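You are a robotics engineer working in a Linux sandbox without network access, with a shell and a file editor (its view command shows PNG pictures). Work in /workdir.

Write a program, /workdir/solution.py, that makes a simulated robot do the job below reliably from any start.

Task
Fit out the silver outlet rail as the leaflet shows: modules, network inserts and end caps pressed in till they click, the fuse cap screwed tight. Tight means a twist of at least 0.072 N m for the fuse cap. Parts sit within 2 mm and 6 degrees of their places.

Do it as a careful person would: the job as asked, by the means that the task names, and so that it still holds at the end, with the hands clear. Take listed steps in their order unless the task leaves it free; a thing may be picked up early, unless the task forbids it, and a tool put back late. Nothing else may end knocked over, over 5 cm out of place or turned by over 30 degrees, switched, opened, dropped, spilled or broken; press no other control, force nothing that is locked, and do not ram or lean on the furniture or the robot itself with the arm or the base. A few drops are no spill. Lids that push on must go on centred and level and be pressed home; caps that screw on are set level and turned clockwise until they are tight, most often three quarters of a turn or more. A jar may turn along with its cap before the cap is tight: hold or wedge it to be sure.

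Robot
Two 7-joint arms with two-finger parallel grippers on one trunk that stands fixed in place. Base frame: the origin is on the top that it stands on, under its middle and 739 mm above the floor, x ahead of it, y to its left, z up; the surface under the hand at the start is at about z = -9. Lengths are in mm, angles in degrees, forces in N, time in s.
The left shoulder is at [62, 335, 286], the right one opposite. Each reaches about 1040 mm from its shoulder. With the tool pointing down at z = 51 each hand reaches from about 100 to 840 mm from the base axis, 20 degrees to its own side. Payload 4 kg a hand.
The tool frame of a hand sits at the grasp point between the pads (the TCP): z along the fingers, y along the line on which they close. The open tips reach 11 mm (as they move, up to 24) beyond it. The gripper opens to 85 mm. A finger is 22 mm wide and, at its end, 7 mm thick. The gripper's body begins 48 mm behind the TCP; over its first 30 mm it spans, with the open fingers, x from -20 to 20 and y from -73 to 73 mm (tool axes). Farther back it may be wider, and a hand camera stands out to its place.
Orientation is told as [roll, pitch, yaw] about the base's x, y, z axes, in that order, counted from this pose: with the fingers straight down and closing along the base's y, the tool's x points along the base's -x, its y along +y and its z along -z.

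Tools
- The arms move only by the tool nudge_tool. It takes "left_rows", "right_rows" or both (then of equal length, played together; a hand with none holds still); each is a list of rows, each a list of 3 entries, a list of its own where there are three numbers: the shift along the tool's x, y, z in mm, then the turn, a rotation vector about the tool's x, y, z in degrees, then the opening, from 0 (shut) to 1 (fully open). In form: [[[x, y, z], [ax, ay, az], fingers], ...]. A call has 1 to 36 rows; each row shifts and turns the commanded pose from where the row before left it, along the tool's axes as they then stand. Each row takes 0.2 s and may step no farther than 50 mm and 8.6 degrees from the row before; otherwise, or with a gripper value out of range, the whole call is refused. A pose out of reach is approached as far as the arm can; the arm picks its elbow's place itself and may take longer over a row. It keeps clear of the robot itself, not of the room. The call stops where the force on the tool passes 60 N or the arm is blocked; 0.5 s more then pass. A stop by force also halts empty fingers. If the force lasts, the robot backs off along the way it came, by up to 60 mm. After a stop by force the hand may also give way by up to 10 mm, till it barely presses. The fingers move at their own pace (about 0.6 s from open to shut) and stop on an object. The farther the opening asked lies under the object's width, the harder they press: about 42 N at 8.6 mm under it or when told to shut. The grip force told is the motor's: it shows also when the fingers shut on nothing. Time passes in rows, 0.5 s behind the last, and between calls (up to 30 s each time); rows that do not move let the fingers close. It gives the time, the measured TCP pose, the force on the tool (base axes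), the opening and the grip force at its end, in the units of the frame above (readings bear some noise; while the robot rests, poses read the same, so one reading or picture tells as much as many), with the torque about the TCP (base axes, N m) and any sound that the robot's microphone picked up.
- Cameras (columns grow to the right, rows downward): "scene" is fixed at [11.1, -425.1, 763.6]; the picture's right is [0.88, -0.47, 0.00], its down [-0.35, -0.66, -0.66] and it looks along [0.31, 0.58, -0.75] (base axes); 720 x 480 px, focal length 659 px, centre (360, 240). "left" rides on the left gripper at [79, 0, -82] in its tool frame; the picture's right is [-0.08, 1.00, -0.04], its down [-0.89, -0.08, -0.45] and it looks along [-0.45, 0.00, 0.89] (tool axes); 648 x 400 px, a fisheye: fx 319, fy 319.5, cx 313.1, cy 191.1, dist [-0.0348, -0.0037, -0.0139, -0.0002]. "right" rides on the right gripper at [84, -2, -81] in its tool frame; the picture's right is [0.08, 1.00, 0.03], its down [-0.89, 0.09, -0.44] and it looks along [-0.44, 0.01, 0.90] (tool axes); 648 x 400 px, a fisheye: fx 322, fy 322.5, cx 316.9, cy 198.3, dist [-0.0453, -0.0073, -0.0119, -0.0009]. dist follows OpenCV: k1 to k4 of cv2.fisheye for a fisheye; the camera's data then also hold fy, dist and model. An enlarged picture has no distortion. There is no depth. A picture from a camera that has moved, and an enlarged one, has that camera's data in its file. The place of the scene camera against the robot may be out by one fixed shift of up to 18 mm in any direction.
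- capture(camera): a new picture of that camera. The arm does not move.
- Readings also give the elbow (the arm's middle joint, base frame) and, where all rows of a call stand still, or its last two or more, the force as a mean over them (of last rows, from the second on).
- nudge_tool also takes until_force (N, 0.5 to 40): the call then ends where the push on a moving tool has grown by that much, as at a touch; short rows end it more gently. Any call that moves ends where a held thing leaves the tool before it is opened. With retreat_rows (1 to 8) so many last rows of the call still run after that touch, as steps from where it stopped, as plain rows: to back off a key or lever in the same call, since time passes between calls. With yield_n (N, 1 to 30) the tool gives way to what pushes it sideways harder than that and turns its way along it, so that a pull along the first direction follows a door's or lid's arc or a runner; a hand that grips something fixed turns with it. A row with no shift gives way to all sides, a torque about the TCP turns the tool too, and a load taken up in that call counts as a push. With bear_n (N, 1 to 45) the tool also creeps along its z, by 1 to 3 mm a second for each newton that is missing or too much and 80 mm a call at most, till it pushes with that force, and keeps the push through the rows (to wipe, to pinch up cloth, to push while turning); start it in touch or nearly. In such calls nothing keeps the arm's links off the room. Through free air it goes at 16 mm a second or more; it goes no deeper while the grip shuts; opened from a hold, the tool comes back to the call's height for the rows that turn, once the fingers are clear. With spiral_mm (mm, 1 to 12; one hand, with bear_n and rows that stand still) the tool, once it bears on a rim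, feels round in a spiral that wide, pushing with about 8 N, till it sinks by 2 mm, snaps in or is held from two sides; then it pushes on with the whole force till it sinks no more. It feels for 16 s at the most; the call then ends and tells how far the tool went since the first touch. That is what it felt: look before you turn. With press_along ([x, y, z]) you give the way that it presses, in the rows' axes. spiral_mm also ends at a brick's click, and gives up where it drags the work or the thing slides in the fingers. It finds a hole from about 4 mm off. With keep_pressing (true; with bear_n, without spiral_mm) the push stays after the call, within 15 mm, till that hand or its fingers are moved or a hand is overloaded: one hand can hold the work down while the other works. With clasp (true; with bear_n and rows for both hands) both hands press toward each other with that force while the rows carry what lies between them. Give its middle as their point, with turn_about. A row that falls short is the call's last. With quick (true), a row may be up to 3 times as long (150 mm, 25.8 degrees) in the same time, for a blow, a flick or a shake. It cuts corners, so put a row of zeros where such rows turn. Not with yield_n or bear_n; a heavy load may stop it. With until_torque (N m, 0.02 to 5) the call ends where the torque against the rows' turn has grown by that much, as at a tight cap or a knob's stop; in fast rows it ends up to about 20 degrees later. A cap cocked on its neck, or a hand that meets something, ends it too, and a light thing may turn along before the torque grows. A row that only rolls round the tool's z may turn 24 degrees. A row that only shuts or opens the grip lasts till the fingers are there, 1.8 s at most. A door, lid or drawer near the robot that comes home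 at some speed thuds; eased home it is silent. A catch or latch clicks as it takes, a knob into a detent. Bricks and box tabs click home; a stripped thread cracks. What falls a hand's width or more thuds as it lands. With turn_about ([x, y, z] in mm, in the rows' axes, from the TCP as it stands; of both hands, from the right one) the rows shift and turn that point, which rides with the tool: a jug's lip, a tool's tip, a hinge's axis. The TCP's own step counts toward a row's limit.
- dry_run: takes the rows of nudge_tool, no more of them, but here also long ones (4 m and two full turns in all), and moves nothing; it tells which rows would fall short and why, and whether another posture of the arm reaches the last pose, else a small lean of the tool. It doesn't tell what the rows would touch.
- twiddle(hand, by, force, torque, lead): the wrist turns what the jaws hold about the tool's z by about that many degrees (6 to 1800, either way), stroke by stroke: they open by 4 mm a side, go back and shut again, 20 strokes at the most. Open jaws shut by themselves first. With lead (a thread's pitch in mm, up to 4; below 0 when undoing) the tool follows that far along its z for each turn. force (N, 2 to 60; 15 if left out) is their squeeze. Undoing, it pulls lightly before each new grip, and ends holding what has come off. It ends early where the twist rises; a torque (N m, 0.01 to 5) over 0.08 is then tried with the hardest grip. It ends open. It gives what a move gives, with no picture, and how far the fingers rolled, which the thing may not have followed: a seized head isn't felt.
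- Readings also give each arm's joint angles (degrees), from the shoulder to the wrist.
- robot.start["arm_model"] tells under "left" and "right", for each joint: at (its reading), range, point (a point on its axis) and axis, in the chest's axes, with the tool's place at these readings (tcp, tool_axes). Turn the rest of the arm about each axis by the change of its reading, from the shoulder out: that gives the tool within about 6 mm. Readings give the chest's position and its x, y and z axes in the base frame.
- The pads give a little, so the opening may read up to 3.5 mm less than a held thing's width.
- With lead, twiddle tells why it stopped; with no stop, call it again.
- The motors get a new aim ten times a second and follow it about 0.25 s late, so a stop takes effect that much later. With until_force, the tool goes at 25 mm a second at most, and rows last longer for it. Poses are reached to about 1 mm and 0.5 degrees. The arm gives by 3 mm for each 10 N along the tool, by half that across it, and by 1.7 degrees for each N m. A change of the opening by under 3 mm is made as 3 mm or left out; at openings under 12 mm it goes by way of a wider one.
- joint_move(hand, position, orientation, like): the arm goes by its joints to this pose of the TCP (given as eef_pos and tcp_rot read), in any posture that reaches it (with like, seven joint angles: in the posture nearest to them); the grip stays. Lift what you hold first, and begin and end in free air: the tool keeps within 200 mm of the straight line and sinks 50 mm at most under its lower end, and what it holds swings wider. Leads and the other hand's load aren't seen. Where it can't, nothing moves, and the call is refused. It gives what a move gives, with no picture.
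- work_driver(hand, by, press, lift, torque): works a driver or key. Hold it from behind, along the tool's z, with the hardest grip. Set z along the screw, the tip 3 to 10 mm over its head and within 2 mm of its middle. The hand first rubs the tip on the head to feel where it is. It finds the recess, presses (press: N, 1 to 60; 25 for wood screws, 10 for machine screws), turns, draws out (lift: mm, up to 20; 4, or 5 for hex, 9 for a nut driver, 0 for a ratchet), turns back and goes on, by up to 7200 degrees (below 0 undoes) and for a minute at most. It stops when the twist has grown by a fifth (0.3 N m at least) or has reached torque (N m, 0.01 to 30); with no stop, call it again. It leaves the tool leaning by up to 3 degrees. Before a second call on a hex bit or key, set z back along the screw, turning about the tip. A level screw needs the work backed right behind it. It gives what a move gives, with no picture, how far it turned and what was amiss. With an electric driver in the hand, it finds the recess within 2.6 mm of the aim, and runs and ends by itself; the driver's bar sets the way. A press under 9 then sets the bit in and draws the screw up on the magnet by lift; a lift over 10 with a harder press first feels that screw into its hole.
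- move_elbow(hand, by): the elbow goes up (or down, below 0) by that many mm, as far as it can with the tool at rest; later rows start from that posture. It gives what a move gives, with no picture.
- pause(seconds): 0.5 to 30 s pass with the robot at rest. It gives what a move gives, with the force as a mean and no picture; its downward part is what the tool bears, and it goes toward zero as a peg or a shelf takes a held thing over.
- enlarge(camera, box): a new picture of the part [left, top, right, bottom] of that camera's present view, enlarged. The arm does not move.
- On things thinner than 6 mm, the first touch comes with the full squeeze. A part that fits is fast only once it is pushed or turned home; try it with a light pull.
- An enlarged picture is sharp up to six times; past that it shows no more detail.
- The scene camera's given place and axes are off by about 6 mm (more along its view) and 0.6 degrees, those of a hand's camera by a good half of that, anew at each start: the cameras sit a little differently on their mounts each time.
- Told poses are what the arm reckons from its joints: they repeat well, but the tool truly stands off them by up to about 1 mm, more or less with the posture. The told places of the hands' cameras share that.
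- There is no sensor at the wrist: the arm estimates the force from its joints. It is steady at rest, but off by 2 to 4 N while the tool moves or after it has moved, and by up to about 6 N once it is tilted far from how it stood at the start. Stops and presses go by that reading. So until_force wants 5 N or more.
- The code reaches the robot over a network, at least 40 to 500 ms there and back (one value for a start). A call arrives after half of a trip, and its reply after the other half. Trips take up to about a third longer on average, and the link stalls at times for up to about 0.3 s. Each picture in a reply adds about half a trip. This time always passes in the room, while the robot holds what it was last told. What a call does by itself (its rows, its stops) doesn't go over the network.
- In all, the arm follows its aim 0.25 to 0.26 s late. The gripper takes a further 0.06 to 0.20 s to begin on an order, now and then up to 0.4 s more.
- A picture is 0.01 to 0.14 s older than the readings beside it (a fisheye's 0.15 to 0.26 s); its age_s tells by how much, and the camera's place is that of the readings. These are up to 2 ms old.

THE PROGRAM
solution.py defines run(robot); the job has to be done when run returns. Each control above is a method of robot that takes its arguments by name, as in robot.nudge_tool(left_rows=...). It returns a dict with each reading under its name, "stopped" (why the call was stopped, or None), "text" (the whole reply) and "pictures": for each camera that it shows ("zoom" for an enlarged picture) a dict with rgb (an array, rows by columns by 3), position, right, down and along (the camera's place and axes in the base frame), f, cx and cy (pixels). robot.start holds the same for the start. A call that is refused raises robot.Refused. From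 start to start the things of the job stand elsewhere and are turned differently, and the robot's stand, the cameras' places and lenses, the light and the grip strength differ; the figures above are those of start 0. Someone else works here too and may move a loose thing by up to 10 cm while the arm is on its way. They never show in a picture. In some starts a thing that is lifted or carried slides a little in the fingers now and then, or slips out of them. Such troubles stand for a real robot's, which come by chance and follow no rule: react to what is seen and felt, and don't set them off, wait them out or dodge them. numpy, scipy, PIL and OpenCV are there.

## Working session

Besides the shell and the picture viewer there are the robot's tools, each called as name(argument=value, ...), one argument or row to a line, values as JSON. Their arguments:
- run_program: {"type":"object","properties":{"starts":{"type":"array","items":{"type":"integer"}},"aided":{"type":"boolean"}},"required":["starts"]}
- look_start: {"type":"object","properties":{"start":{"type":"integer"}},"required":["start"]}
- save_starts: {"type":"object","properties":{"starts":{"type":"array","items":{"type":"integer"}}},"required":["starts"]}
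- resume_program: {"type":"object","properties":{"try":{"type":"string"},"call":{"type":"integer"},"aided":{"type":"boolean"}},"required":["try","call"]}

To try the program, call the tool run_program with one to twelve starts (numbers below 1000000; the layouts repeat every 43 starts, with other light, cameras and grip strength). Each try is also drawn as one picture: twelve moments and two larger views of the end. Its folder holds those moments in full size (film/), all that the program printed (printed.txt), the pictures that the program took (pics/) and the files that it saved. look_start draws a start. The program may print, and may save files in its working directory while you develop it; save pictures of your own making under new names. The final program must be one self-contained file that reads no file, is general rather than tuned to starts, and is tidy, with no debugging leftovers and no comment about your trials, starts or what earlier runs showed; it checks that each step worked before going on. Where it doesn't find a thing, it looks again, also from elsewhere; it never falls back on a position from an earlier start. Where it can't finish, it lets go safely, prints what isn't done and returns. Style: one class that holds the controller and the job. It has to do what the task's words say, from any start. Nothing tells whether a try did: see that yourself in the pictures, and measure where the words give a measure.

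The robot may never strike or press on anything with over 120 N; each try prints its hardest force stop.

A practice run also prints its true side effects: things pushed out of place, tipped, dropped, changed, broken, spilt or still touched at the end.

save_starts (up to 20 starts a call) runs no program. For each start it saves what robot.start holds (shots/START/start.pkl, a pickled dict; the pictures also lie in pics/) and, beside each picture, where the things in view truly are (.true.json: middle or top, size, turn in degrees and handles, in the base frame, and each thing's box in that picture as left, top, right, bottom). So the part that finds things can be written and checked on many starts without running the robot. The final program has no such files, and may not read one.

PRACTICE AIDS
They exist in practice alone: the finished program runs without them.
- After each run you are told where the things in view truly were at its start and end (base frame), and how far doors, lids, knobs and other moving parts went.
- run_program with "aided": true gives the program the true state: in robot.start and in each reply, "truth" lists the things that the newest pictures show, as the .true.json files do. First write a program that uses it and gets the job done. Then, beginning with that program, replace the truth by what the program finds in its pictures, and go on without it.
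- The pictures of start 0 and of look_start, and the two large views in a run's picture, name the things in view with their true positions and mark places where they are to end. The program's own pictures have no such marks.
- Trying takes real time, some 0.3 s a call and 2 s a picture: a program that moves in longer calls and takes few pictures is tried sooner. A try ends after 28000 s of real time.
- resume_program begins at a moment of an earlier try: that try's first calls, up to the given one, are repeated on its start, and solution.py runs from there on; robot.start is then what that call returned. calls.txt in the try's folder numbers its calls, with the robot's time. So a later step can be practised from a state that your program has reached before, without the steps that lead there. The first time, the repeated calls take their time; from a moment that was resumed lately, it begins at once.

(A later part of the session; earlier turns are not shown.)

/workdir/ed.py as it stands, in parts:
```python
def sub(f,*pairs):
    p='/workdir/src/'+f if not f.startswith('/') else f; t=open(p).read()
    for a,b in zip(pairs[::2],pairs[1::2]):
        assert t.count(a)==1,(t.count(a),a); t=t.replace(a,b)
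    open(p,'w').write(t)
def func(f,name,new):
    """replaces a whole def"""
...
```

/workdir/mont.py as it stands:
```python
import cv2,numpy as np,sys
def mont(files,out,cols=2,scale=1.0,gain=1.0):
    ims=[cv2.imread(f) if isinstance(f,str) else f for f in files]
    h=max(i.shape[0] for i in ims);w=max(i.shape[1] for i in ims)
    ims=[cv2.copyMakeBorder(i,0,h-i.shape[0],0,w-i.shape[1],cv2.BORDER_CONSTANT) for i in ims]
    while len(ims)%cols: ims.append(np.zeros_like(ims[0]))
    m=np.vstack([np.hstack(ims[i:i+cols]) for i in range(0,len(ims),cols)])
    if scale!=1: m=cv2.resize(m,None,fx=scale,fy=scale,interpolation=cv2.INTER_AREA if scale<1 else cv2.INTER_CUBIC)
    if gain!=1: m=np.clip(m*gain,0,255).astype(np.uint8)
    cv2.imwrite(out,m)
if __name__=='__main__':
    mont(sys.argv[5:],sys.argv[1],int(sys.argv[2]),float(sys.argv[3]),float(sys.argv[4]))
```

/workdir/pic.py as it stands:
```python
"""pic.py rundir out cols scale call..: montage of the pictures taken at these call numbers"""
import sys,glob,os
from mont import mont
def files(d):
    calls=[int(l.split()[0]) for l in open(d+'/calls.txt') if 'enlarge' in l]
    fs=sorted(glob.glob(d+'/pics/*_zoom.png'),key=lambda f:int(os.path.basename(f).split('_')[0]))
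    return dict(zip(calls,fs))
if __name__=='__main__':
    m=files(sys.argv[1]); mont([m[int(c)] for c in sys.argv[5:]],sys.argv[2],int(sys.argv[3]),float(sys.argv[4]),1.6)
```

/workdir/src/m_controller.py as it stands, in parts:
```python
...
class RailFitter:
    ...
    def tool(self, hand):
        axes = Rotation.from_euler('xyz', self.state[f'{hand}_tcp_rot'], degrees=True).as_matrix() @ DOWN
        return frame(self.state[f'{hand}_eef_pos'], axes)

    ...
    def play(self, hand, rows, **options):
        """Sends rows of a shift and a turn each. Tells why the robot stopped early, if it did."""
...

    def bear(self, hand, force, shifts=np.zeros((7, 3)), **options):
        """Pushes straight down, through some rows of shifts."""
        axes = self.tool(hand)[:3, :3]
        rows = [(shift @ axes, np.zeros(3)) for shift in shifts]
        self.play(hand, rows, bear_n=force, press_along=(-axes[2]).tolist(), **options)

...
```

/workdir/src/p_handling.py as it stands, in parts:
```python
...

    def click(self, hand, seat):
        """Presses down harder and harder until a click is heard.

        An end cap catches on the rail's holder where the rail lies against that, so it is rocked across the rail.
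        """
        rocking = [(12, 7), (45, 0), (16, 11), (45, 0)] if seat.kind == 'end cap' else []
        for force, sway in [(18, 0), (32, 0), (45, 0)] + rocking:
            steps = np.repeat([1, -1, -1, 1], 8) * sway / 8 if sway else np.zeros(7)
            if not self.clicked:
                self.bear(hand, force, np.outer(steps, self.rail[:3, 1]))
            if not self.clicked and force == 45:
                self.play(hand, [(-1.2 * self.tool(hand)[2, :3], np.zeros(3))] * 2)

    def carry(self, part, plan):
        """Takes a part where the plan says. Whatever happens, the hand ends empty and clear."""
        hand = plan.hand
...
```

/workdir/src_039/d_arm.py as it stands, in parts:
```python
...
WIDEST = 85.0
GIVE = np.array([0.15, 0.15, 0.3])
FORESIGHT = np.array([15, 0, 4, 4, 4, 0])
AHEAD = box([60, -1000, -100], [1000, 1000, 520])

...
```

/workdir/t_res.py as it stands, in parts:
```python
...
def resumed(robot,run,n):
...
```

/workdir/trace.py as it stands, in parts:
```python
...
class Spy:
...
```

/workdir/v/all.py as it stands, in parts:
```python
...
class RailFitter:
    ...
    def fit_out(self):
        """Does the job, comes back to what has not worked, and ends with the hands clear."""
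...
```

```bash
cd /workdir && grep -n "==" runs/042_start231/log.txt | cut -c1-60 | tr '\n' ';'; echo; tail -3 runs/042_start231/log.txt | cut -c1-200; n=$(grep -n "== .* end cap" runs/042_start231/log.txt | head -1 | cut -d: -f1); sed -n "$n,\$p" runs/042_start231/log.txt | grep -v -E "assume|move<|settle" | cut -c1-190 | head -90
```

```text
67:== @78 black 166s;90:== @97 grey 221s;114:== @117 white 255s;141:== @140 white 295s;163:== @158 red 320s;185:== @176 green 351s;208:== @195 yellow 378s;230:== @213 yellow 412s;241:== @222 teal 425s;263:== @240 fuse cap 458s;293:== @266 fuse cap 511s;356:== @327 insert 728s;379:== @348 insert 771s;419:== @384 insert 836s;440:== @404 insert 870s;470:== @430 end cap 918s 339MB;495:== @454 end cap 966s 339MB;520:== @475 end cap 1000s 339MB;545:== @498 end cap 1048s 339MB;587:== @536 end cap 1126s 339MB;605:== @552 end cap 1161s 339MB;623:== @568 end cap 1195s 339MB;641:== @584 end cap 1230s 339MB;659:== @600 end cap 1264s 339MB;677:== @616 end cap 1299s 339MB;695:== @632 end cap 1334s 339MB;713:== @648 end cap 1369s 339MB;731:== @664 end cap 1403s 339MB;749:== @680 end cap 1438s 339MB;767:== @696 end cap 1473s 339MB;786:== @713 end cap 1509s 339MB;804:== @729 end cap 1544s 339MB;824:== @747 end cap 1581s 339MB;842:== @763 end cap 1615s 339MB;860:== @779 end cap 1650s 339MB;878:== @795 end cap 1684s 339MB;896:== @811 end cap 1719s 339MB;914:== @827 end cap 1754s 339MB;935:== @846 end cap 1792s 339MB;954:== @863 end cap 1828s 339MB;972:== @879 end cap 1862s 339MB;990:== @895 end cap 1897s 339MB;1008:== @911 end cap 1932s 339MB;1028:== @929 end cap 1968s 339MB;1046:== @945 end cap 2003s 339MB;1064:== @961 end cap 2038s 339MB;
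#932 2082s assume<swing joint l [160.4, 656.2, 179.5] [-0.7, -35.0, -97.3] F [0.0, 0.3, 0.9] op 0.0 q [-83  39 -12  87   2  89 -12] dq 1 
#933 2084s assume<swing joint l [186.3, 563.3, 240.1] [19.1, -29.4, -124.2] F [0.5, 0.8, 2.1] op 0.0 q [-96  28 -33 100  -1  88   2] dq 3 
!! The rail is fitted out.
== @430 end cap 918s 339MB
  @441 resight end cap 0.70/1.00/255 0.81/1.00/409 0.70/1.00/256 moved 1.1 179.6 tilt 90 
  plan 6s end cap left detour  w 51 cost 4.4 lean 40>50 tilt 90>0
#399 944s set_fingers<pick nudge l rows=1 [355.6, 82.2, 123.4] [0.1, -27.1, 70.6] F [-0.4, 0.2, 0.9] op 66.1 
  @444 resight end cap 0.80/0.99/199 0.80/0.99/196 moved 0.7 0.0 tilt 90 
#402 951s feel<pick nudge l rows=8 until_force=9 [368.3, 126.9, 25.2] [-0.1, 39.9, 71.0] F [1.0, 1.3, 1.9] op 66.1 
#403 952s set_fingers<pick nudge l rows=1 [368.3, 126.9, 25.3] [-0.1, 39.9, 71.0] F [1.1, 1.2, 2.2] op 50.7 
  @450 grip end cap 0.83/1.00/162 0.85/1.00/154 0.84/1.00/163 4 best 0.85 d [-0.3  0.1  1.3] [-0. -0.  0.] 
#407 964s feel<set_down nudge l rows=9 until_force=9 [311.7, 120.6, 34.4] [0.0, -50.4, -119.9] F [-0.8, -1.5, 6.9] op 50.7 
#408 965s set_fingers<let_go nudge l rows=1 [312.1, 120.7, 34.3] [0.0, -50.3, -119.8] F [0.2, -0.7, 1.0] op 56.8 
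== @454 end cap 966s 339MB
  plan 1s end cap left seat press w 51 cost 2.2 lean 0>0 tilt 0>0
#410 969s set_fingers<pick nudge l rows=1 [311.6, 120.8, 95.8] [0.1, -50.2, -119.8] F [0.9, 0.5, -1.0] op 66.1 
  @461 resight end cap 0.81/0.99/174 0.58/0.99/34 moved 1.3 0.5 tilt 0 
#417 982s feel<pick nudge l rows=9 until_force=9 [305.7, 109.9, 33.8] [0.0, 0.0, 60.5] F [-0.3, -0.1, 1.6] op 66.1 
#418 983s set_fingers<pick nudge l rows=1 [305.8, 109.8, 33.7] [0.0, 0.0, 60.5] F [-0.2, -0.1, 1.7] op 50.7 
  @467 grip end cap 0.78/0.99/161 0.78/0.99/162 0.78/0.99/162 4 best 0.78 d [ 0.2 -0.5  0. ] [-0.1  0.3  0. ] 
  @467 rail 0.83/0.90/425 0.82/0.90/423 d [-0.8 -0.3 -0. ] yaw -83.77 
  home [174.1  49.9  36.7] mouth 57.6
#422 990s feel<sink nudge l rows=8 until_force=9 [173.8, 52.0, 60.8] [0.2, -0.1, 96.4] F [0.8, -0.4, -0.9] op 50.7 
#424 994s feel<sink nudge l rows=12 until_force=9 [173.9, 50.3, 38.9] [0.1, -0.1, 96.4] F [1.1, 0.5, 4.7] op 50.7 
#425 996s bear<click nudge l rows=7 bear_n=18 [174.3, 50.0, 37.8] [0.0, 0.0, 96.2] F [-1.5, 2.3, 18.4] op 50.7 ['heard: snap']
#426 997s relax<let_go nudge l rows=2 [174.2, 50.0, 37.9] [0.0, 0.1, 96.2] F [0.1, -2.4, 1.5] op 50.7 
#427 998s set_fingers<let_go nudge l rows=1 [173.4, 50.6, 37.5] [0.3, -0.3, 96.2] F [-0.3, 0.3, 0.5] op 57.1 
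== @475 end cap 1000s 339MB
  plan 3s end cap right detour  w 51 cost 6.5 lean 35>55 tilt 90>0
#429 1004s set_fingers<pick nudge r rows=1 [162.5, -670.4, 195.5] [-37.9, 7.4, 88.1] F [2.0, -1.8, 0.6] op 66.4 
  @488 resight end cap 0.68/0.99/167 0.68/0.99/164 moved 1.2 0.8 tilt 90 
#442 1033s feel<pick nudge r rows=8 until_force=9 [364.6, -313.6, 24.5] [-0.2, 34.9, -63.2] F [-2.1, -1.3, -1.0] op 66.4 
#443 1034s set_fingers<pick nudge r rows=1 [364.7, -313.7, 24.8] [-0.1, 34.9, -63.2] F [-2.3, -1.6, -0.5] op 50.7 
  @494 grip end cap 0.90/0.99/181 0.90/0.99/182 0.90/0.99/182 4 best 0.90 d [0.2 0.1 0.9] [-0.1 -0.   0.2] 
#447 1045s feel<set_down nudge r rows=9 until_force=9 [351.4, -21.7, 48.0] [-0.3, -55.0, 120.2] F [-1.2, -0.4, 2.9] op 50.7 
#448 1046s set_fingers<let_go nudge r rows=1 [351.4, -21.6, 46.9] [-0.2, -55.0, 120.2] F [-2.0, -1.0, -1.1] op 57.7 
== @498 end cap 1048s 339MB
  plan 1s end cap left seat press w 51 cost 2.4 lean 0>0 tilt 0>0
#450 1050s set_fingers<pick nudge l rows=1 [185.9, 563.9, 239.3] [19.1, -29.5, -124.4] F [-0.3, -0.3, -0.3] op 66.1 
  @512 resight end cap 0.83/0.99/176 0.59/0.99/37 moved 0.5 0.2 tilt 0 
#464 1080s feel<pick nudge l rows=8 until_force=9 [345.4, -10.6, 33.5] [-0.4, 0.0, -59.9] F [-0.1, 0.0, 0.9] op 66.1 
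#465 1081s set_fingers<pick nudge l rows=1 [345.1, -10.9, 34.7] [-0.4, -0.1, -59.9] F [0.3, 1.0, 1.3] op 50.7 
  @518 grip end cap 0.80/0.99/168 0.78/0.98/159 0.81/0.99/169 4 best 0.81 d [ 0.3  0.2 -0.6] [-0.2  0.2  0.2] 
  @518 rail 0.83/0.91/499 0.83/0.91/499 d [0.9 0.6 0. ] yaw -83.73 
  home [ 210.7 -275.7   37. ] mouth 57.9
#469 1089s feel<sink nudge l rows=8 until_force=9 [211.4, -278.6, 60.2] [-0.1, -0.3, -83.7] F [0.3, 0.1, 0.9] op 50.7 
#471 1094s feel<sink nudge l rows=12 until_force=9 [210.6, -275.1, 43.5] [-0.1, -0.3, -83.7] F [-0.4, 0.9, 0.9] op 50.7 ['stopped in row 12 (left hand): touch']
#472 1096s bear<click nudge l rows=7 bear_n=18 [210.7, -275.6, 43.4] [-0.3, -0.1, -83.4] F [-2.5, 8.4, 19.0] op 50.7 
#473 1098s bear<click nudge l rows=7 bear_n=32 [210.7, -275.6, 43.4] [-0.2, -0.2, -83.4] F [-2.9, 13.3, 30.6] op 50.7 
#474 1100s bear<click nudge l rows=7 bear_n=45 [210.2, -275.7, 43.0] [0.0, -0.5, -83.4] F [-4.3, 17.8, 43.8] op 50.7 
#475 1101s click<set_in nudge l rows=2 [210.2, -275.8, 43.0] [0.0, -0.5, -83.4] F [-4.6, 19.7, 49.3] op 50.7 
#476 1108s bear<click nudge l rows=32 bear_n=12 [210.2, -275.8, 43.0] [-0.1, -0.5, -83.5] F [-2.1, 5.5, 11.2] op 50.7 
#477 1110s bear<click nudge l rows=7 bear_n=45 [210.2, -276.0, 42.7] [0.1, -0.6, -83.5] F [-0.6, 18.5, 44.7] op 50.7 
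#478 1111s click<set_in nudge l rows=2 [210.2, -276.1, 42.7] [0.0, -0.5, -83.5] F [-0.4, 21.4, 49.1] op 50.7 
#479 1118s bear<click nudge l rows=32 bear_n=16 [210.3, -276.2, 42.7] [0.1, -0.5, -83.5] F [-0.3, 7.7, 16.3] op 50.7 
#480 1120s bear<click nudge l rows=7 bear_n=45 [210.5, -276.3, 42.4] [0.3, -0.6, -83.5] F [-3.2, 18.2, 44.3] op 50.7 
#481 1121s click<set_in nudge l rows=2 [210.5, -276.3, 42.4] [0.3, -0.6, -83.5] F [-2.4, 18.4, 48.7] op 50.7 
#482 1122s relax<let_go nudge l rows=2 [210.6, -276.0, 42.5] [0.1, -1.2, -83.5] F [-1.6, 2.8, 24.7] op 50.7 
#483 1123s set_fingers<let_go nudge l rows=1 [210.4, -276.0, 42.3] [0.3, -1.1, -83.6] F [0.6, 0.2, 0.9] op 57.1 
== @536 end cap 1126s 339MB
#486 1127s set_fingers<come_over nudge l rows=1 [209.9, -275.2, 84.8] [0.5, -1.3, -83.6] F [0.1, 0.8, 1.7] op 0.0 
  home [ 210.6 -273.8   66.1]
#488 1130s feel<sink nudge l rows=9 until_force=9 [210.9, -274.6, 70.8] [-0.2, 0.1, -83.6] F [0.9, -0.4, 1.4] op 0.0 ['stopped in row 9 (left hand): touch']
#489 1132s bear<click nudge l rows=7 bear_n=18 [210.8, -275.6, 70.9] [-0.1, -0.2, -83.5] F [0.6, 2.7, 18.4] op 0.0 
#490 1134s bear<click nudge l rows=7 bear_n=32 [210.8, -275.7, 70.8] [0.0, -0.3, -83.5] F [0.8, 6.4, 32.0] op 0.0 
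#491 1136s bear<click nudge l rows=7 bear_n=45 [210.8, -276.0, 70.8] [0.0, -0.2, -83.5] F [0.4, 11.0, 45.5] op 0.0 
#492 1137s click<press_home nudge l rows=2 [210.8, -276.1, 70.8] [0.0, -0.2, -83.5] F [-0.1, 11.9, 48.9] op 0.0 
#493 1144s bear<click nudge l rows=32 bear_n=12 [210.6, -275.6, 70.9] [-0.1, -0.3, -83.7] F [-0.3, 0.1, 11.7] op 0.0 
#494 1146s bear<click nudge l rows=7 bear_n=45 [210.6, -275.9, 70.8] [0.1, -0.3, -83.7] F [-2.2, 10.1, 45.2] op 0.0 
#495 1148s click<press_home nudge l rows=2 [210.6, -276.0, 70.8] [0.1, -0.3, -83.7] F [-2.3, 11.0, 48.2] op 0.0 
#496 1154s bear<click nudge l rows=32 bear_n=16 [210.4, -276.0, 70.8] [-0.1, -0.2, -83.6] F [-0.1, 2.7, 17.1] op 0.0 
#497 1156s bear<click nudge l rows=7 bear_n=45 [210.5, -276.1, 70.9] [0.0, -0.3, -83.6] F [-1.4, 10.9, 45.3] op 0.0 
#498 1158s click<press_home nudge l rows=2 [210.5, -276.2, 70.9] [0.1, -0.3, -83.6] F [-1.5, 11.9, 48.4] op 0.0 
#499 1158s relax<press_home nudge l rows=2 [210.6, -275.4, 70.9] [0.0, -0.8, -83.6] F [0.1, 2.6, 26.1] op 0.0 
== @552 end cap 1161s 339MB
#502 1161s set_fingers<come_over nudge l rows=1 [210.4, -276.1, 90.8] [-0.1, -0.5, -83.8] F [0.5, -0.5, -0.5] op 0.0 
  home [ 210.6 -273.8   66.1]
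#504 1165s feel<sink nudge l rows=9 until_force=9 [211.1, -274.2, 70.8] [0.2, -0.1, -83.3] F [0.3, -0.8, 0.8] op 0.0 ['stopped in row 9 (left hand): touch']
#505 1167s bear<click nudge l rows=7 bear_n=18 [211.4, -275.2, 71.0] [0.3, -0.5, -83.3] F [-0.3, 3.8, 18.1] op 0.0 
#506 1169s bear<click nudge l rows=7 bear_n=32 [211.4, -275.6, 71.0] [0.4, -0.4, -83.3] F [-1.1, 8.7, 31.9] op 0.0 
#507 1171s bear<click nudge l rows=7 bear_n=45 [211.3, -275.6, 71.0] [0.5, -0.5, -83.3] F [-0.8, 12.3, 45.5] op 0.0 
#508 1172s click<press_home nudge l rows=2 [211.3, -275.4, 70.9] [0.4, -0.6, -83.3] F [-1.6, 12.3, 48.0] op 0.0 
#509 1179s bear<click nudge l rows=32 bear_n=12 [211.4, -275.1, 71.0] [0.2, -0.6, -83.5] F [0.1, 0.9, 11.9] op 0.0 
#510 1181s bear<click nudge l rows=7 bear_n=45 [211.1, -275.8, 70.8] [0.3, -0.4, -83.5] F [-1.1, 12.0, 46.0] op 0.0 
#511 1182s click<press_home nudge l rows=2 [211.0, -275.6, 70.7] [0.3, -0.6, -83.5] F [-1.5, 12.1, 48.7] op 0.0 
#512 1189s bear<click nudge l rows=32 bear_n=16 [208.4, -276.0, 70.9] [-0.1, -0.8, -83.7] F [-4.5, 1.6, 15.5] op 0.0 
#513 1191s bear<click nudge l rows=7 bear_n=45 [208.5, -277.0, 70.7] [0.0, -0.6, -83.7] F [-5.6, 12.1, 46.0] op 0.0 
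#514 1192s click<press_home nudge l rows=2 [208.5, -276.9, 70.7] [0.0, -0.7, -83.7] F [-6.5, 12.2, 48.7] op 0.0 
#515 1193s relax<press_home nudge l rows=2 [208.1, -275.8, 70.5] [0.0, -1.2, -83.7] F [-3.9, 2.4, 25.7] op 0.0 
== @568 end cap 1195s 339MB
#518 1196s set_fingers<come_over nudge l rows=1 [207.8, -275.7, 90.4] [-0.1, -1.1, -83.6] F [-0.6, 0.0, 0.6] op 0.0 
  home [ 210.6 -273.8   66.1]
#520 1200s feel<sink nudge l rows=9 until_force=9 [210.2, -275.3, 71.0] [-0.1, -0.2, -83.6] F [0.0, 0.6, 0.7] op 0.0 ['stopped in row 9 (left hand): touch']
```

```bash
cd /workdir && sed -n '545,$p' runs/042_start231/log.txt | grep -E "rows=32|snap" | cut -c1-150 | awk '{print $1,$7,$8,$9,$10,$14,$15,$16,$17,$20,$21}' | head -60; grep -h " rail " runs/042_start231/log.txt | cut -c1-100; tail -22 runs/042_start231/log.txt | cut -c1-180 | head -14; python pic.py runs/042_start231 /tmp/a.png 2 0.9 467 518; ls runs/042_start231/film
```

```text
#476 bear_n=12 [210.2, -275.8, 43.0] F [-2.1, 5.5, 11.2]  
#479 bear_n=16 [210.3, -276.2, 42.7] F [-0.3, 7.7, 16.3]  
#493 bear_n=12 [210.6, -275.6, 70.9] F [-0.3, 0.1, 11.7]  
#496 bear_n=16 [210.4, -276.0, 70.8] F [-0.1, 2.7, 17.1]  
#509 bear_n=12 [211.4, -275.1, 71.0] F [0.1, 0.9, 11.9]  
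#512 bear_n=16 [208.4, -276.0, 70.9] F [-4.5, 1.6, 15.5]  
#525 bear_n=12 [210.3, -276.0, 70.7] F [-0.9, 0.9, 11.4]  
#528 bear_n=16 [209.5, -276.3, 70.8] F [-1.5, 1.2, 16.6]  
#541 bear_n=12 [210.9, -274.9, 70.7] F [-0.5, 0.6, 12.3]  
#544 bear_n=16 [209.2, -275.9, 70.9] F [-3.1, 1.8, 16.8]  
#557 bear_n=12 [210.5, -275.1, 70.7] F [-0.9, 1.8, 12.2]  
#560 bear_n=16 [210.7, -275.5, 70.9] F [-1.6, 2.8, 15.8]  
#573 bear_n=12 [210.8, -275.9, 70.8] F [-0.1, 1.8, 11.7]  
#576 bear_n=16 [210.4, -276.8, 70.7] F [-1.3, 3.0, 16.0]  
#589 bear_n=12 [211.0, -275.7, 70.6] F [-0.6, 1.7, 11.0]  
#592 bear_n=16 [210.9, -275.9, 70.6] F [0.9, 2.5, 15.5]  
#605 bear_n=12 [211.2, -275.5, 70.9] F [-0.1, 1.9, 11.0]  
#608 bear_n=16 [210.9, -275.9, 70.9] F [-1.0, 3.4, 17.1]  
#621 bear_n=12 [210.8, -275.5, 70.7] F [-1.2, 3.3, 12.2]  
#624 bear_n=16 [211.8, -275.7, 70.6] F [0.4, 1.2, 16.0]  
#637 bear_n=12 [211.0, -275.3, 70.8] F [-0.8, 2.3, 11.6]  
#640 bear_n=16 [211.0, -275.5, 70.7] F [-1.1, 3.7, 16.0]  
#654 bear_n=12 [211.4, -275.1, 70.7] F [-0.4, 4.0, 13.3]  
#657 bear_n=16 [210.3, -275.9, 70.8] F [-0.7, 3.5, 16.4]  
#670 bear_n=12 [211.2, -276.0, 70.8] F [-0.5, 3.1, 12.6]  
#673 bear_n=16 [211.2, -276.2, 70.7] F [-1.6, 4.0, 16.1]  
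#688 bear_n=12 [210.5, -274.7, 70.5] F [-1.2, 2.1, 12.2]  
#691 bear_n=16 [210.3, -275.3, 70.5] F [-1.8, 2.9, 16.5]  
#704 bear_n=12 [211.2, -275.4, 70.8] F [-0.4, 2.5, 13.0]  
#707 bear_n=16 [211.3, -276.0, 70.7] F [-0.9, 4.1, 16.5]  
#720 bear_n=12 [210.9, -274.9, 70.6] F [0.1, 3.6, 11.0]  
#723 bear_n=16 [211.0, -275.3, 70.6] F [-1.0, 5.4, 16.1]  
#736 bear_n=12 [211.2, -275.9, 70.7] F [-1.1, 3.4, 12.0]  
#739 bear_n=16 [211.2, -276.6, 70.8] F [-0.6, 3.9, 16.6]  
#752 bear_n=12 [209.9, -275.1, 70.8] F [-1.9, 2.2, 12.6]  
#755 bear_n=16 [210.6, -275.6, 70.6] F [-1.4, 3.7, 16.5]  
#768 bear_n=12 [210.3, -276.2, 70.7] F [-0.5, 3.2, 12.0]  
#771 bear_n=16 [210.4, -276.4, 70.7] F [-1.7, 4.3, 16.1]  
#787 bear_n=12 [210.3, -275.5, 70.6] F [-0.7, 2.5, 12.1]  
#790 bear_n=16 [210.7, -276.1, 70.4] F [-1.6, 3.1, 17.1]  
#804 bear_n=12 [211.1, -275.1, 70.8] F [-0.7, 3.5, 12.4]  
#807 bear_n=16 [209.1, -276.3, 70.4] F [-2.5, 3.0, 16.1]  
#820 bear_n=12 [210.4, -274.8, 70.4] F [-0.6, 4.0, 12.8]  
#823 bear_n=16 [210.9, -275.4, 70.4] F [-0.2, 5.4, 17.0]  
#836 bear_n=12 [211.1, -275.0, 70.5] F [-0.4, 3.6, 12.4]  
#839 bear_n=16 [211.8, -275.7, 70.5] F [0.0, 5.0, 15.5]  
#852 bear_n=12 [210.3, -274.9, 70.6] F [-0.5, 3.5, 12.2]  
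#855 bear_n=16 [210.9, -275.6, 70.5] F [-1.0, 4.9, 15.4]  
#870 bear_n=12 [210.8, -275.2, 70.5] F [-1.5, 3.2, 11.4]  
#873 bear_n=16 [210.7, -275.9, 70.5] F [-0.9, 4.7, 15.7]  
#886 bear_n=12 [211.2, -275.5, 70.5] F [-1.4, 3.9, 11.5]  
#889 bear_n=16 [210.7, -276.3, 70.4] F [-1.3, 4.3, 15.0]  
#902 bear_n=12 [211.5, -274.9, 70.6] F [-0.9, 4.9, 11.5]  
#905 bear_n=16 [211.4, -275.4, 70.5] F [-2.4, 6.1, 17.2]  
#915 bear_n=18 [211.5, -275.0, 66.1] F [-1.0, 5.0, 17.4] ['heard: snap']
  @87 rail 0.74/0.37/70 0.74/0.37/70 d [-0.8  0.2 -0. ] yaw -83.48 
  @110 rail 0.88/0.57/117 0.88/0.57/117 d [ 0.2 -0.6 -0. ] yaw -83.46 
  @131 rail 0.83/0.54/115 0.83/0.54/115 d [ 0.3  0.1 -0. ] yaw -83.54 
  @149 rail 0.74/0.44/15 0.74/0.44/16 d [0.4 0.  0. ] yaw -83.48 
  @167 rail 0.84/0.67/243 0.84/0.67/242 d [-0.2 -0.1  0. ] yaw -83.42 
  @186 rail 0.88/0.70/327 0.88/0.70/328 d [0.6 0.4 0. ] yaw -83.42 
  @208 rail 0.84/0.91/370 0.84/0.91/370 d [ 0.2 -0.1  0. ] yaw -83.38 
  @231 rail 0.77/0.85/333 0.78/0.85/335 d [-0.6 -0.3  0. ] yaw -83.43 
  @260 rail 0.72/0.82/327 0.72/0.82/325 d [1.4 0.5 0. ] yaw -83.37 
  @372 rail 0.67/0.88/551 0.80/0.88/708 d [-0.8 -1.  -0. ] yaw -83.64 
  @419 rail 0.81/0.94/891 0.81/0.94/891 d [1.  0.1 0. ] yaw -83.80 
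  @467 rail 0.83/0.90/425 0.82/0.90/423 d [-0.8 -0.3 -0. ] yaw -83.77 
  @518 rail 0.83/0.91/499 0.83/0.91/499 d [0.9 0.6 0. ] yaw -83.73 
!! The rail is fitted out.
#913 2041s settle<press_home nudge l rows=2 [211.1, -273.8, 96.7] [-0.1, -0.3, -83.8] F [-1.1, 0.9, 1.1] op 0.0 
#914 2043s feel<sink nudge l rows=9 until_force=9 [211.5, -274.6, 67.2] [-0.1, -0.5, -83.8] F [0.6, 1.7, 7.0] op 0.0 
#915 2045s bear<click nudge l rows=7 bear_n=18 [211.5, -275.0, 66.1] [0.0, -0.5, -83.8] F [-1.0, 5.0, 17.4] op 0.0 ['heard: snap']
#916 2046s relax<press_home nudge l rows=2 [211.5, -274.9, 66.1] [-0.1, -0.5, -83.8] F [-1.2, 1.4, 9.6] op 0.0 
#917 2047s move<withdraw nudge l rows=2 [211.0, -273.2, 84.6] [-0.1, -0.3, -83.8] F [0.1, 0.7, 0.1] op 0.0 
#918 2048s move<withdraw nudge l rows=1 [211.8, -275.2, 89.8] [-0.1, -0.3, -83.9] F [-0.9, 1.0, 0.6] op 0.0 
#919 2052s assume<swing joint l [249.8, -300.4, 94.4] [-4.3, -7.7, -39.4] F [-0.4, 0.1, 0.6] op 0.0 q [ 62  55 -25  65  26  57 131] dq 1 
#920 2054s assume<swing joint l [329.2, -326.2, 138.1] [-20.7, -8.2, 9.1] F [0.1, 0.1, 2.1] op 0.0 q [65 48 -8 69 14 42 94] dq 3 
#921 2057s assume<swing joint l [441.2, -332.9, 238.7] [-39.0, 12.0, 53.5] F [0.2, 0.0, 3.9] op 0.0 q [71 42 14 72 -2 27 60] dq 2 
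#922 2060s assume<swing joint l [564.8, -283.0, 394.6] [-42.7, 51.3, 90.2] F [-0.8, -1.3, 4.7] op 0.0 q [ 75  35  34  77 -16  11  25] dq 3 
#923 2062s assume<swing joint l [559.3, -33.5, 226.5] [1.7, 29.3, 174.8] F [-0.7, 0.8, 3.4] op 0.0 q [ 76  38  52  90 -25  39 -15] dq 2 
#924 2065s assume<swing joint l [423.7, 134.6, 177.6] [-2.7, 6.0, -118.9] F [-0.5, 0.5, 1.8] op 0.0 q [ 77  40  73 103 -34  67 -56] dq 2 
#925 2067s assume<swing joint l [527.5, 354.0, 155.3] [-1.6, 11.8, -109.9] F [-1.9, 0.8, 0.3] op 0.0 q [ 46  46  70 100 -37  60 -37] dq 2 
#926 2070s assume<swing joint l [494.8, 616.5, 133.3] [-5.2, 17.8, -101.9] F [-1.5, -0.1, 0.2] op 0.0 q [ 15  51  68  97 -39  52 -18] dq 3 
00_0s.png
01_51s.png
02_101s.png
03_194s.png
04_302s.png
05_469s.png
06_750s.png
07_926s.png
08_1144s.png
09_1410s.png
10_1738s.png
11_2084s.png
```

View /tmp/a.png

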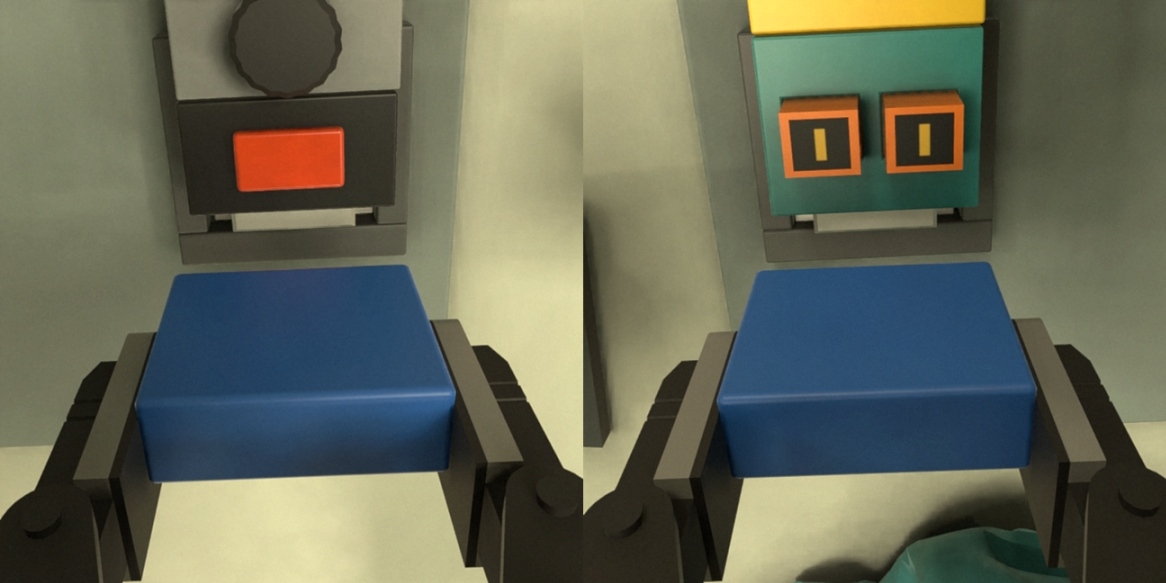

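```bash
cd /workdir && python - <<'E'
from ed import *
func('p_handling.py','click','''    def click(self, hand, seat):
        """Presses down harder and harder until a click is heard.

        An end cap catches on the walls of the rail's holder if the rail lies off the middle of it, so it is
        drawn away from the end wall and rocked between the other two.
        """
        inward, across = -np.sign(seat.place[0]) * self.rail[:3, 0], self.rail[:3, 1]
        rocking = np.repeat([inward, across, -across, -across, across, -inward], 6, 0) / 6
        extra = [(12, 7), (45, 0), (16, 11), (45, 0)] if seat.kind == 'end cap' else []
        for force, sway in [(18, 0), (32, 0), (45, 0)] + extra:
            if not self.clicked:
                self.bear(hand, force, sway * rocking if sway else STILL)
            if not self.clicked and force == 45:
                self.play(hand, [(-1.2 * self.tool(hand)[2, :3], np.zeros(3))] * 2)
''')
sub('m_controller.py','shifts=np.zeros((7, 3))','shifts=STILL')
sub('d_arm.py','''GIVE = np.array([0.15, 0.15, 0.3])
''','''GIVE = np.array([0.15, 0.15, 0.3])
STILL = np.zeros((7, 3))
''')
E
cat > t_go.py <<'E'
def run(robot):
    b=resumed(Spy(robot),'042_start231',498); b.fit_out()
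E
python build.py trace.py t_res.py t_go.py; sed -n '/def click/,/def carry/p' src/p_handling.py
```

```text
2172 lines
    def click(self, hand, seat):
        """Presses down harder and harder until a click is heard.

        An end cap catches on the walls of the rail's holder if the rail lies off the middle of it, so it is
        drawn away from the end wall and rocked between the other two.
        """
        inward, across = -np.sign(seat.place[0]) * self.rail[:3, 0], self.rail[:3, 1]
        rocking = np.repeat([inward, across, -across, -across, across, -inward], 6, 0) / 6
        extra = [(12, 7), (45, 0), (16, 11), (45, 0)] if seat.kind == 'end cap' else []
        for force, sway in [(18, 0), (32, 0), (45, 0)] + extra:
            if not self.clicked:
                self.bear(hand, force, sway * rocking if sway else STILL)
            if not self.clicked and force == 45:
                self.play(hand, [(-1.2 * self.tool(hand)[2, :3], np.zeros(3))] * 2)

    def carry(self, part, plan):
```

save_starts(
  starts=[231],
)

```text
shots/231: start.pkl, pics/000_scene.true.json, pics/000_right.true.json, pics/000_left.true.json
```

resume_program(
  try="042_start231",
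  call=498,
)

```text
start 231: the program ran to its end; ended at 1139 s after 41 calls; force stops 0; side effects: none; picture: runs/044_start231/film.png
truly, at the start (base frame, mm): black switch module middle [289.0, -57.0, 16.0], turned 110.0 degrees; grey fuse module middle [278.0, -201.0, 15.0], turned -64.0 degrees; white mains module middle [263.0, 108.0, 15.0], turned 103.0 degrees; white mains module middle [277.0, -130.0, 15.0], turned 91.0 degrees; red backup module middle [350.0, -149.0, 15.0], turned -95.0 degrees; green charger module middle [302.0, 15.0, 15.0], turned 105.0 degrees; yellow video module middle [293.0, 177.0, 13.0], turned 154.0 degrees; teal data module middle [411.0, -38.0, 12.0], turned 84.0 degrees; fuse cap middle [418.0, -339.0, 12.0], turned 119.0 degrees; network insert middle [421.0, -225.0, 3.0], turned 26.0 degrees; blue end cap middle [363.0, 113.0, 8.0], turned -65.0 degrees; network insert middle [242.0, -359.0, 6.0], turned -122.0 degrees; blue end cap middle [352.0, -287.0, 8.0], turned 119.0 degrees; outlet rail leaflet middle [565.0, -127.0, 125.0], turned -85.0 degrees; teal t-shirt middle [294.0, -519.0, 34.0], its own corners (two of the hem, then the upper outer ends) [[434.0, -547.0, -6.0], [296.0, -537.0, -6.0], [370.0, -433.0, -5.0], [372.0, -589.0, -6.0]], the middle of its top edge [154.0, -525.0, 2.0], 13% lying open; outlet kit board middle [267.0, -103.0, 1.0], turned -84.0 degrees
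truly, at the end (base frame, mm): black switch module middle [179.0, 20.0, 28.0], turned 96.0 degrees; grey fuse module middle [181.0, -9.0, 26.0], turned -84.0 degrees; white mains module middle [191.0, -90.0, 26.0], turned 97.0 degrees; white mains module middle [186.0, -46.0, 27.0], turned 96.0 degrees; red backup module middle [196.0, -134.0, 26.0], turned -83.0 degrees; green charger module middle [200.0, -170.0, 26.0], turned 96.0 degrees; yellow video module middle [203.0, -199.0, 26.0], turned 96.0 degrees; teal data module middle [207.0, -236.0, 26.0], turned 96.0 degrees; fuse cap middle [181.0, -9.0, 46.0], turned 36.0 degrees; network insert middle [218.0, -235.0, 42.0], turned 96.0 degrees; blue end cap middle [175.0, 46.0, 23.0], turned 96.0 degrees; network insert middle [196.0, -237.0, 42.0], turned 96.0 degrees; blue end cap middle [211.0, -269.0, 23.0], turned -84.0 degrees; teal t-shirt middle [294.0, -519.0, 34.0], its own corners (two of the hem, then the upper outer ends) [[434.0, -547.0, -6.0], [296.0, -537.0, -6.0], [370.0, -433.0, -5.0], [372.0, -589.0, -6.0]], the middle of its top edge [154.0, -525.0, 2.0], 13% lying open
```

```bash
cd /workdir && grep -E "click|sink|home|rail" runs/044_start231/log.txt | cut -c1-180; python pic.py runs/042_start231 /tmp/b.png 1 0.5 518; python - <<'E'
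from mont import mont
mont(['runs/042_start231/film/00_0s.png','runs/042_start231/film/07_926s.png','runs/042_start231/film/11_2084s.png'],'/tmp/a.png',3,0.6)
E
```

```text
  @20 rail 0.82/0.92/506 0.83/0.92/506 d [0.9 0.2 0. ] yaw -83.81 
  home [ 210.2 -275.1   35.7] mouth 56.6
#20 1092s feel<sink nudge l rows=9 until_force=9 [210.4, -277.8, 59.6] [-0.2, -0.3, -84.2] F [0.3, 0.7, 0.7] op 50.7 
#23 1098s feel<sink nudge l rows=12 until_force=9 [210.6, -274.8, 42.1] [-0.1, -0.3, -84.2] F [0.1, 0.7, 1.3] op 50.7 ['stopped in row 12 (left hand): touch']
#24 1100s bear<click nudge l rows=7 bear_n=18 [210.9, -274.8, 41.8] [-0.7, -0.4, -84.1] F [-0.4, 6.8, 18.2] op 50.7 
#25 1102s bear<click nudge l rows=7 bear_n=32 [211.0, -274.9, 41.6] [-1.2, -0.4, -84.0] F [-0.9, 12.3, 31.8] op 50.7 
#26 1104s bear<click nudge l rows=7 bear_n=45 [211.6, -275.1, 40.7] [-1.3, -0.4, -83.7] F [-2.2, 18.2, 45.7] op 51.2 
#27 1105s click<set_in nudge l rows=2 [211.7, -275.2, 40.6] [-1.2, -0.4, -83.6] F [-2.5, 19.5, 48.9] op 51.2 
#28 1112s bear<click nudge l rows=36 bear_n=12 [210.4, -273.2, 36.8] [0.8, -0.7, -83.7] F [-2.8, 10.2, 13.7] op 51.2 ['heard: snap']
!! The rail is fitted out.
```

View /tmp/a.png

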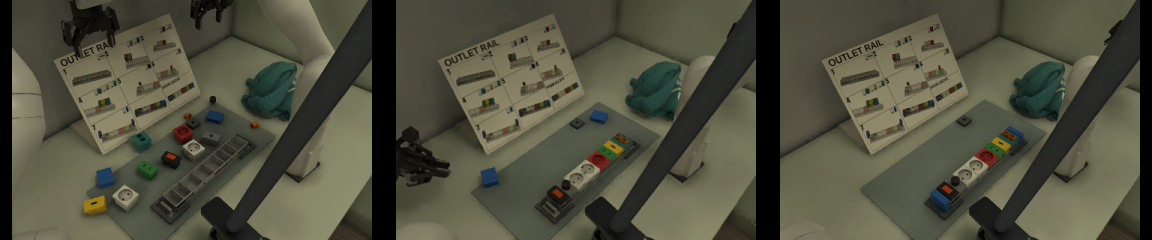

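```bash
cd /workdir && sed -n 245,285p runs/042_start234/log.txt | grep -v -E "assume|move<|settle" | cut -c1-190; echo ......; sed -n 62,100p runs/042_start236/log.txt | cut -c1-190; echo .....; grep -E "fuse cap [0-9]|twidd" runs/042_start230/log.txt | cut -c1-40,150-300
```

```text
#194 485s set_fingers<pick nudge l rows=1 [233.0, -276.0, 89.1] [-0.2, -0.2, -95.5] F [1.3, -0.2, 0.9] op 38.8 
  @232 resight fuse cap 0.41/0.96/23 0.20/0.71/-21 moved 1.4 0.5 tilt 0 
!! fuse cap: it is not where it was
== @232 fuse cap 506s
  @236 resight insert 0.78/0.81/200 0.83/0.71/199 0.59/0.74/101 0.57/0.63/74 moved 1.0 0.8 tilt 180 
  @236 resight end cap 0.83/1.00/427 0.83/1.00/426 moved 0.9 1.2 tilt 90 
  @236 spot 1s fuse cap [ 416 -287   14] t14;
  plan 9s fuse cap left seat press w 24 cost 3.6 lean 14>0 tilt 14>0
#205 523s set_fingers<pick nudge l rows=1 [415.0, -250.8, 202.5] [-0.3, 7.3, 99.6] F [0.6, 0.3, 0.2] op 38.8 
  @239 resight fuse cap 0.37/0.96/22 0.14/0.68/-31 moved 0.7 0.2 tilt 14 
!! fuse cap: it is not where it was
== @239 fuse cap 528s
  @245 resight insert 0.68/0.85/148 0.71/0.68/134 0.58/0.83/98 0.53/0.58/50 moved 0.9 0.6 tilt 180 
  @245 resight end cap 0.78/1.00/374 0.79/1.00/374 0.78/1.00/373 moved 1.6 1.3 tilt 90 
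  @245 spot 1s fuse cap [ 415 -288   13] t3;
  plan 10s fuse cap right seat press w 24 cost 3.3 lean 3>0 tilt 3>0
#211 552s set_fingers<pick nudge r rows=1 [161.9, -671.0, 195.8] [-37.6, 7.4, 87.9] F [-1.6, 0.7, 0.3] op 38.4 
......
#57 179s move<withdraw nudge l rows=5 [311.7, 68.6, 86.0] [0.1, -6.1, 0.4] F [0.6, 1.8, 0.9] op 56.8 
== @72 black 179s
  plan 2s black right seat  w 51 cost 6.7 lean 29>55 tilt 84>0
#58 181s set_fingers<pick nudge r rows=1 [490.1, -372.3, 210.6] [-30.9, -3.5, 169.6] F [-2.3, 1.8, -0.8] op 66.0 
#59 185s assume<swing joint l [357.3, -86.9, 122.7] [-19.2, -8.4, 26.3] F [0.7, 2.6, 1.1] op 56.8 q [ 67  29  13 112  -2  20  99] dq 3 
#60 188s assume<swing joint l [347.3, -252.0, 194.8] [-36.0, 12.7, 46.9] F [1.7, 2.8, 3.1] op 56.8 q [68 32  4 99  4 12 60] dq 1 
#61 190s assume<swing joint l [307.8, -198.3, 101.2] [8.4, 32.1, 112.3] F [1.4, 1.3, 3.7] op 56.8 q [ 43  39 -21 109 -16   4  30] dq 10 
#62 192s assume<swing joint l [250.4, -230.5, 170.7] [19.4, 38.6, 103.6] F [1.5, 1.1, 3.1] op 56.8 q [ 26  42 -45 105 -12  13  40] dq 0 
#63 194s assume<swing joint l [379.8, -66.7, 138.7] [24.8, 21.9, 117.8] F [0.6, 1.0, 3.5] op 56.8 q [  7  42 -39 101 -12  37  39] dq 1 
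#64 196s assume<swing joint l [424.1, 120.7, 146.2] [32.6, 6.2, 132.3] F [0.5, 1.8, 2.0] op 56.8 q [-10  41 -31  97 -13  60  41] dq 0 
#65 198s assume<swing joint l [502.6, 287.6, 166.7] [35.4, 4.3, 165.1] F [1.2, 1.4, 2.2] op 56.8 q [-40  44 -40  93  -9  62  28] dq 1 
#66 200s assume<swing joint l [503.0, 489.1, 194.3] [38.0, 2.5, -161.2] F [0.1, 2.5, 3.4] op 56.8 q [-70  46 -48  89  -6  62  15] dq 2 
#67 203s assume<swing joint l [405.0, 686.2, 229.1] [41.5, 0.4, -127.1] F [1.0, 2.3, 2.4] op 56.8 q [-100   49  -58   85   -2   64    2] dq 2 
#68 205s assume<swing joint r [484.4, -211.1, 176.2] [-26.1, -17.2, 179.1] F [-0.7, 0.2, 0.7] op 66.0 q [-32  49 -56  88  10  69 -24] dq 3 
#69 207s assume<swing joint r [429.1, -58.8, 134.9] [-15.2, -26.3, -177.5] F [-1.0, -1.1, 0.4] op 66.0 q [ -8  60 -62  82  22  74 -50] dq 3 
#70 209s assume<swing joint r [321.8, 69.7, 85.4] [0.0, -29.5, 179.9] F [0.3, -1.2, -0.4] op 66.0 q [ 16  70 -67  76  34  80 -77] dq 4 
#71 210s assume<swing joint r [322.2, 69.7, 85.4] [-0.1, -29.5, 179.9] F [0.4, -1.1, -0.4] op 66.0 q [ 16  70 -67  75  34  80 -77] dq 4 
#72 211s assume<swing joint r [322.2, 69.7, 85.4] [-0.1, -29.5, 179.9] F [0.3, -1.1, -0.4] op 66.0 q [ 16  70 -67  75  34  80 -77] dq 4 
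#73 212s assume<swing joint r [322.2, 69.7, 85.4] [0.0, -29.5, 179.9] F [0.4, -1.1, -0.3] op 66.0 q [ 16  70 -67  75  34  80 -77] dq 4 
#74 213s assume<swing joint r [322.2, 69.7, 85.4] [-0.1, -29.5, 179.9] F [0.4, -1.1, -0.2] op 66.0 q [ 16  70 -67  75  34  80 -77] dq 4 
!! black: the right arm does not get there
== @89 black 213s
  plan 1s black right seat  w 51 cost 7.0 lean 34>50 tilt 84>0
#75 215s set_fingers<pick nudge r rows=1 [322.2, 69.7, 85.4] [0.0, -29.5, 179.9] F [0.4, -1.1, -0.4] op 66.0 
#76 216s move<travel nudge r rows=2 [322.6, 69.0, 86.2] [0.0, -34.3, 180.0] F [0.8, -2.0, -0.5] op 66.0 
  @92 resight black 0.69/0.71/128 0.30/0.46/-113 moved 2.4 0.1 tilt 84 
#77 217s move<pick nudge r rows=2 [321.8, 68.9, 74.7] [0.0, -34.4, -179.6] F [0.0, -1.4, -0.5] op 66.5 
#78 220s feel<pick nudge r rows=8 until_force=9 [320.9, 68.3, 35.2] [0.1, -34.4, 179.9] F [-0.1, -0.8, 0.7] op 66.0 
#79 221s set_fingers<pick nudge r rows=1 [321.0, 68.2, 35.3] [0.1, -34.4, 179.9] F [-0.1, -1.0, 1.1] op 50.8 
#80 222s move<pick nudge r rows=3 [321.0, 68.9, 75.1] [0.1, -34.4, 179.9] F [1.2, -1.1, -1.2] op 50.8 
#81 227s move<travel nudge r rows=21 [225.8, 131.9, 105.5] [-0.3, 50.2, -86.8] F [-2.3, 1.6, -1.2] op 50.8 
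  @98 grip black 0.85/0.93/234 0.85/0.93/233 0.85/0.93/233 4 best 0.85 d [-0.  -0.2 -0. ] [ 0.1  0.2 -0.1] 
  @98 rail 0.81/0.40/17 0.82/0.40/19 d [-0.6  1.1 -0. ] yaw -86.45 
  home [226.2 132.9  50.1] mouth 72.0
#82 228s move<set_in nudge r rows=1 [225.8, 132.8, 105.4] [0.1, 49.7, -86.5] F [-2.7, 0.9, -0.3] op 50.8 
#83 230s feel<sink nudge r rows=7 until_force=9 [226.1, 133.6, 75.1] [0.2, 49.7, -86.5] F [-1.6, 1.9, 0.0] op 50.8 
#84 234s feel<sink nudge r rows=11 until_force=9 [225.9, 132.8, 59.1] [0.3, 50.0, -86.5] F [-3.0, 1.2, 0.4] op 50.8 ['stopped in row 11 (right hand): touch']
#85 234s set_fingers<let_go nudge r rows=1 [225.9, 132.8, 59.0] [0.3, 50.0, -86.6] F [-2.5, 1.3, 0.2] op 56.8 
#86 236s move<withdraw nudge r rows=2 [225.7, 132.4, 86.0] [0.3, 50.0, -86.6] F [-1.6, 2.1, -0.6] op 56.8 
.....
== @260 fuse cap 532s
  @263 resight fuse cap 0.66/0.81/58 0.2
  @269 grip fuse cap 0.59/0.86/41 0.60/0
== @273 fuse cap 583s
  @276 resight fuse cap 0.65/0.91/54 0.2
  @282 grip fuse cap 0.58/0.86/33 0.58/0
== @286 fuse cap 610s
  @289 resight fuse cap 0.61/0.81/39 0.2
  @295 grip fuse cap 0.47/0.66/9 0.49/0.
== @301 fuse cap 642s
#265 656s screw_tight<advance twidd r by3, -0.07] ['fingers rolled: 90.0', 'strokes: 2']
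#268 667s screw_tight<advance twidd r by03, -0.08] ['fingers rolled: 90.0', 'strokes: 2']
#271 679s screw_tight<advance twidd r by0.0] ['fingers rolled: 90.0', 'strokes: 2']
#274 691s screw_tight<advance twidd r by -0.08] ['fingers rolled: 90.0', 'strokes: 2']
#277 703s screw_tight<advance twidd r by2, -0.12] ['fingers rolled: 90.0', 'strokes: 2']
#280 715s screw_tight<advance twidd r by3, -0.02] ['fingers rolled: 90.0', 'strokes: 2']
#283 727s screw_tight<advance twidd r by1, -0.05] ['fingers rolled: 90.0', 'strokes: 2']
#286 739s screw_tight<advance twidd r by7, -0.09] ['fingers rolled: 90.0', 'strokes: 2']
#289 751s screw_tight<advance twidd r by, -0.14] ['fingers rolled: 90.0', 'strokes: 2']
#292 763s screw_tight<advance twidd r by.24, -0.13] ['fingers rolled: 90.0', 'strokes: 2']
#296 780s screw_tight<advance twidd r by04, -0.13] ['fingers rolled: 2.0', 'strokes: 2', 'stopped: the twist at the wrist rose to the torque asked for']
#298 792s screw_tight<advance twidd r by.23, -0.12] ['fingers rolled: 1.0', 'strokes: 2', 'stopped: the twist at the wrist rose to the torque asked for']
```

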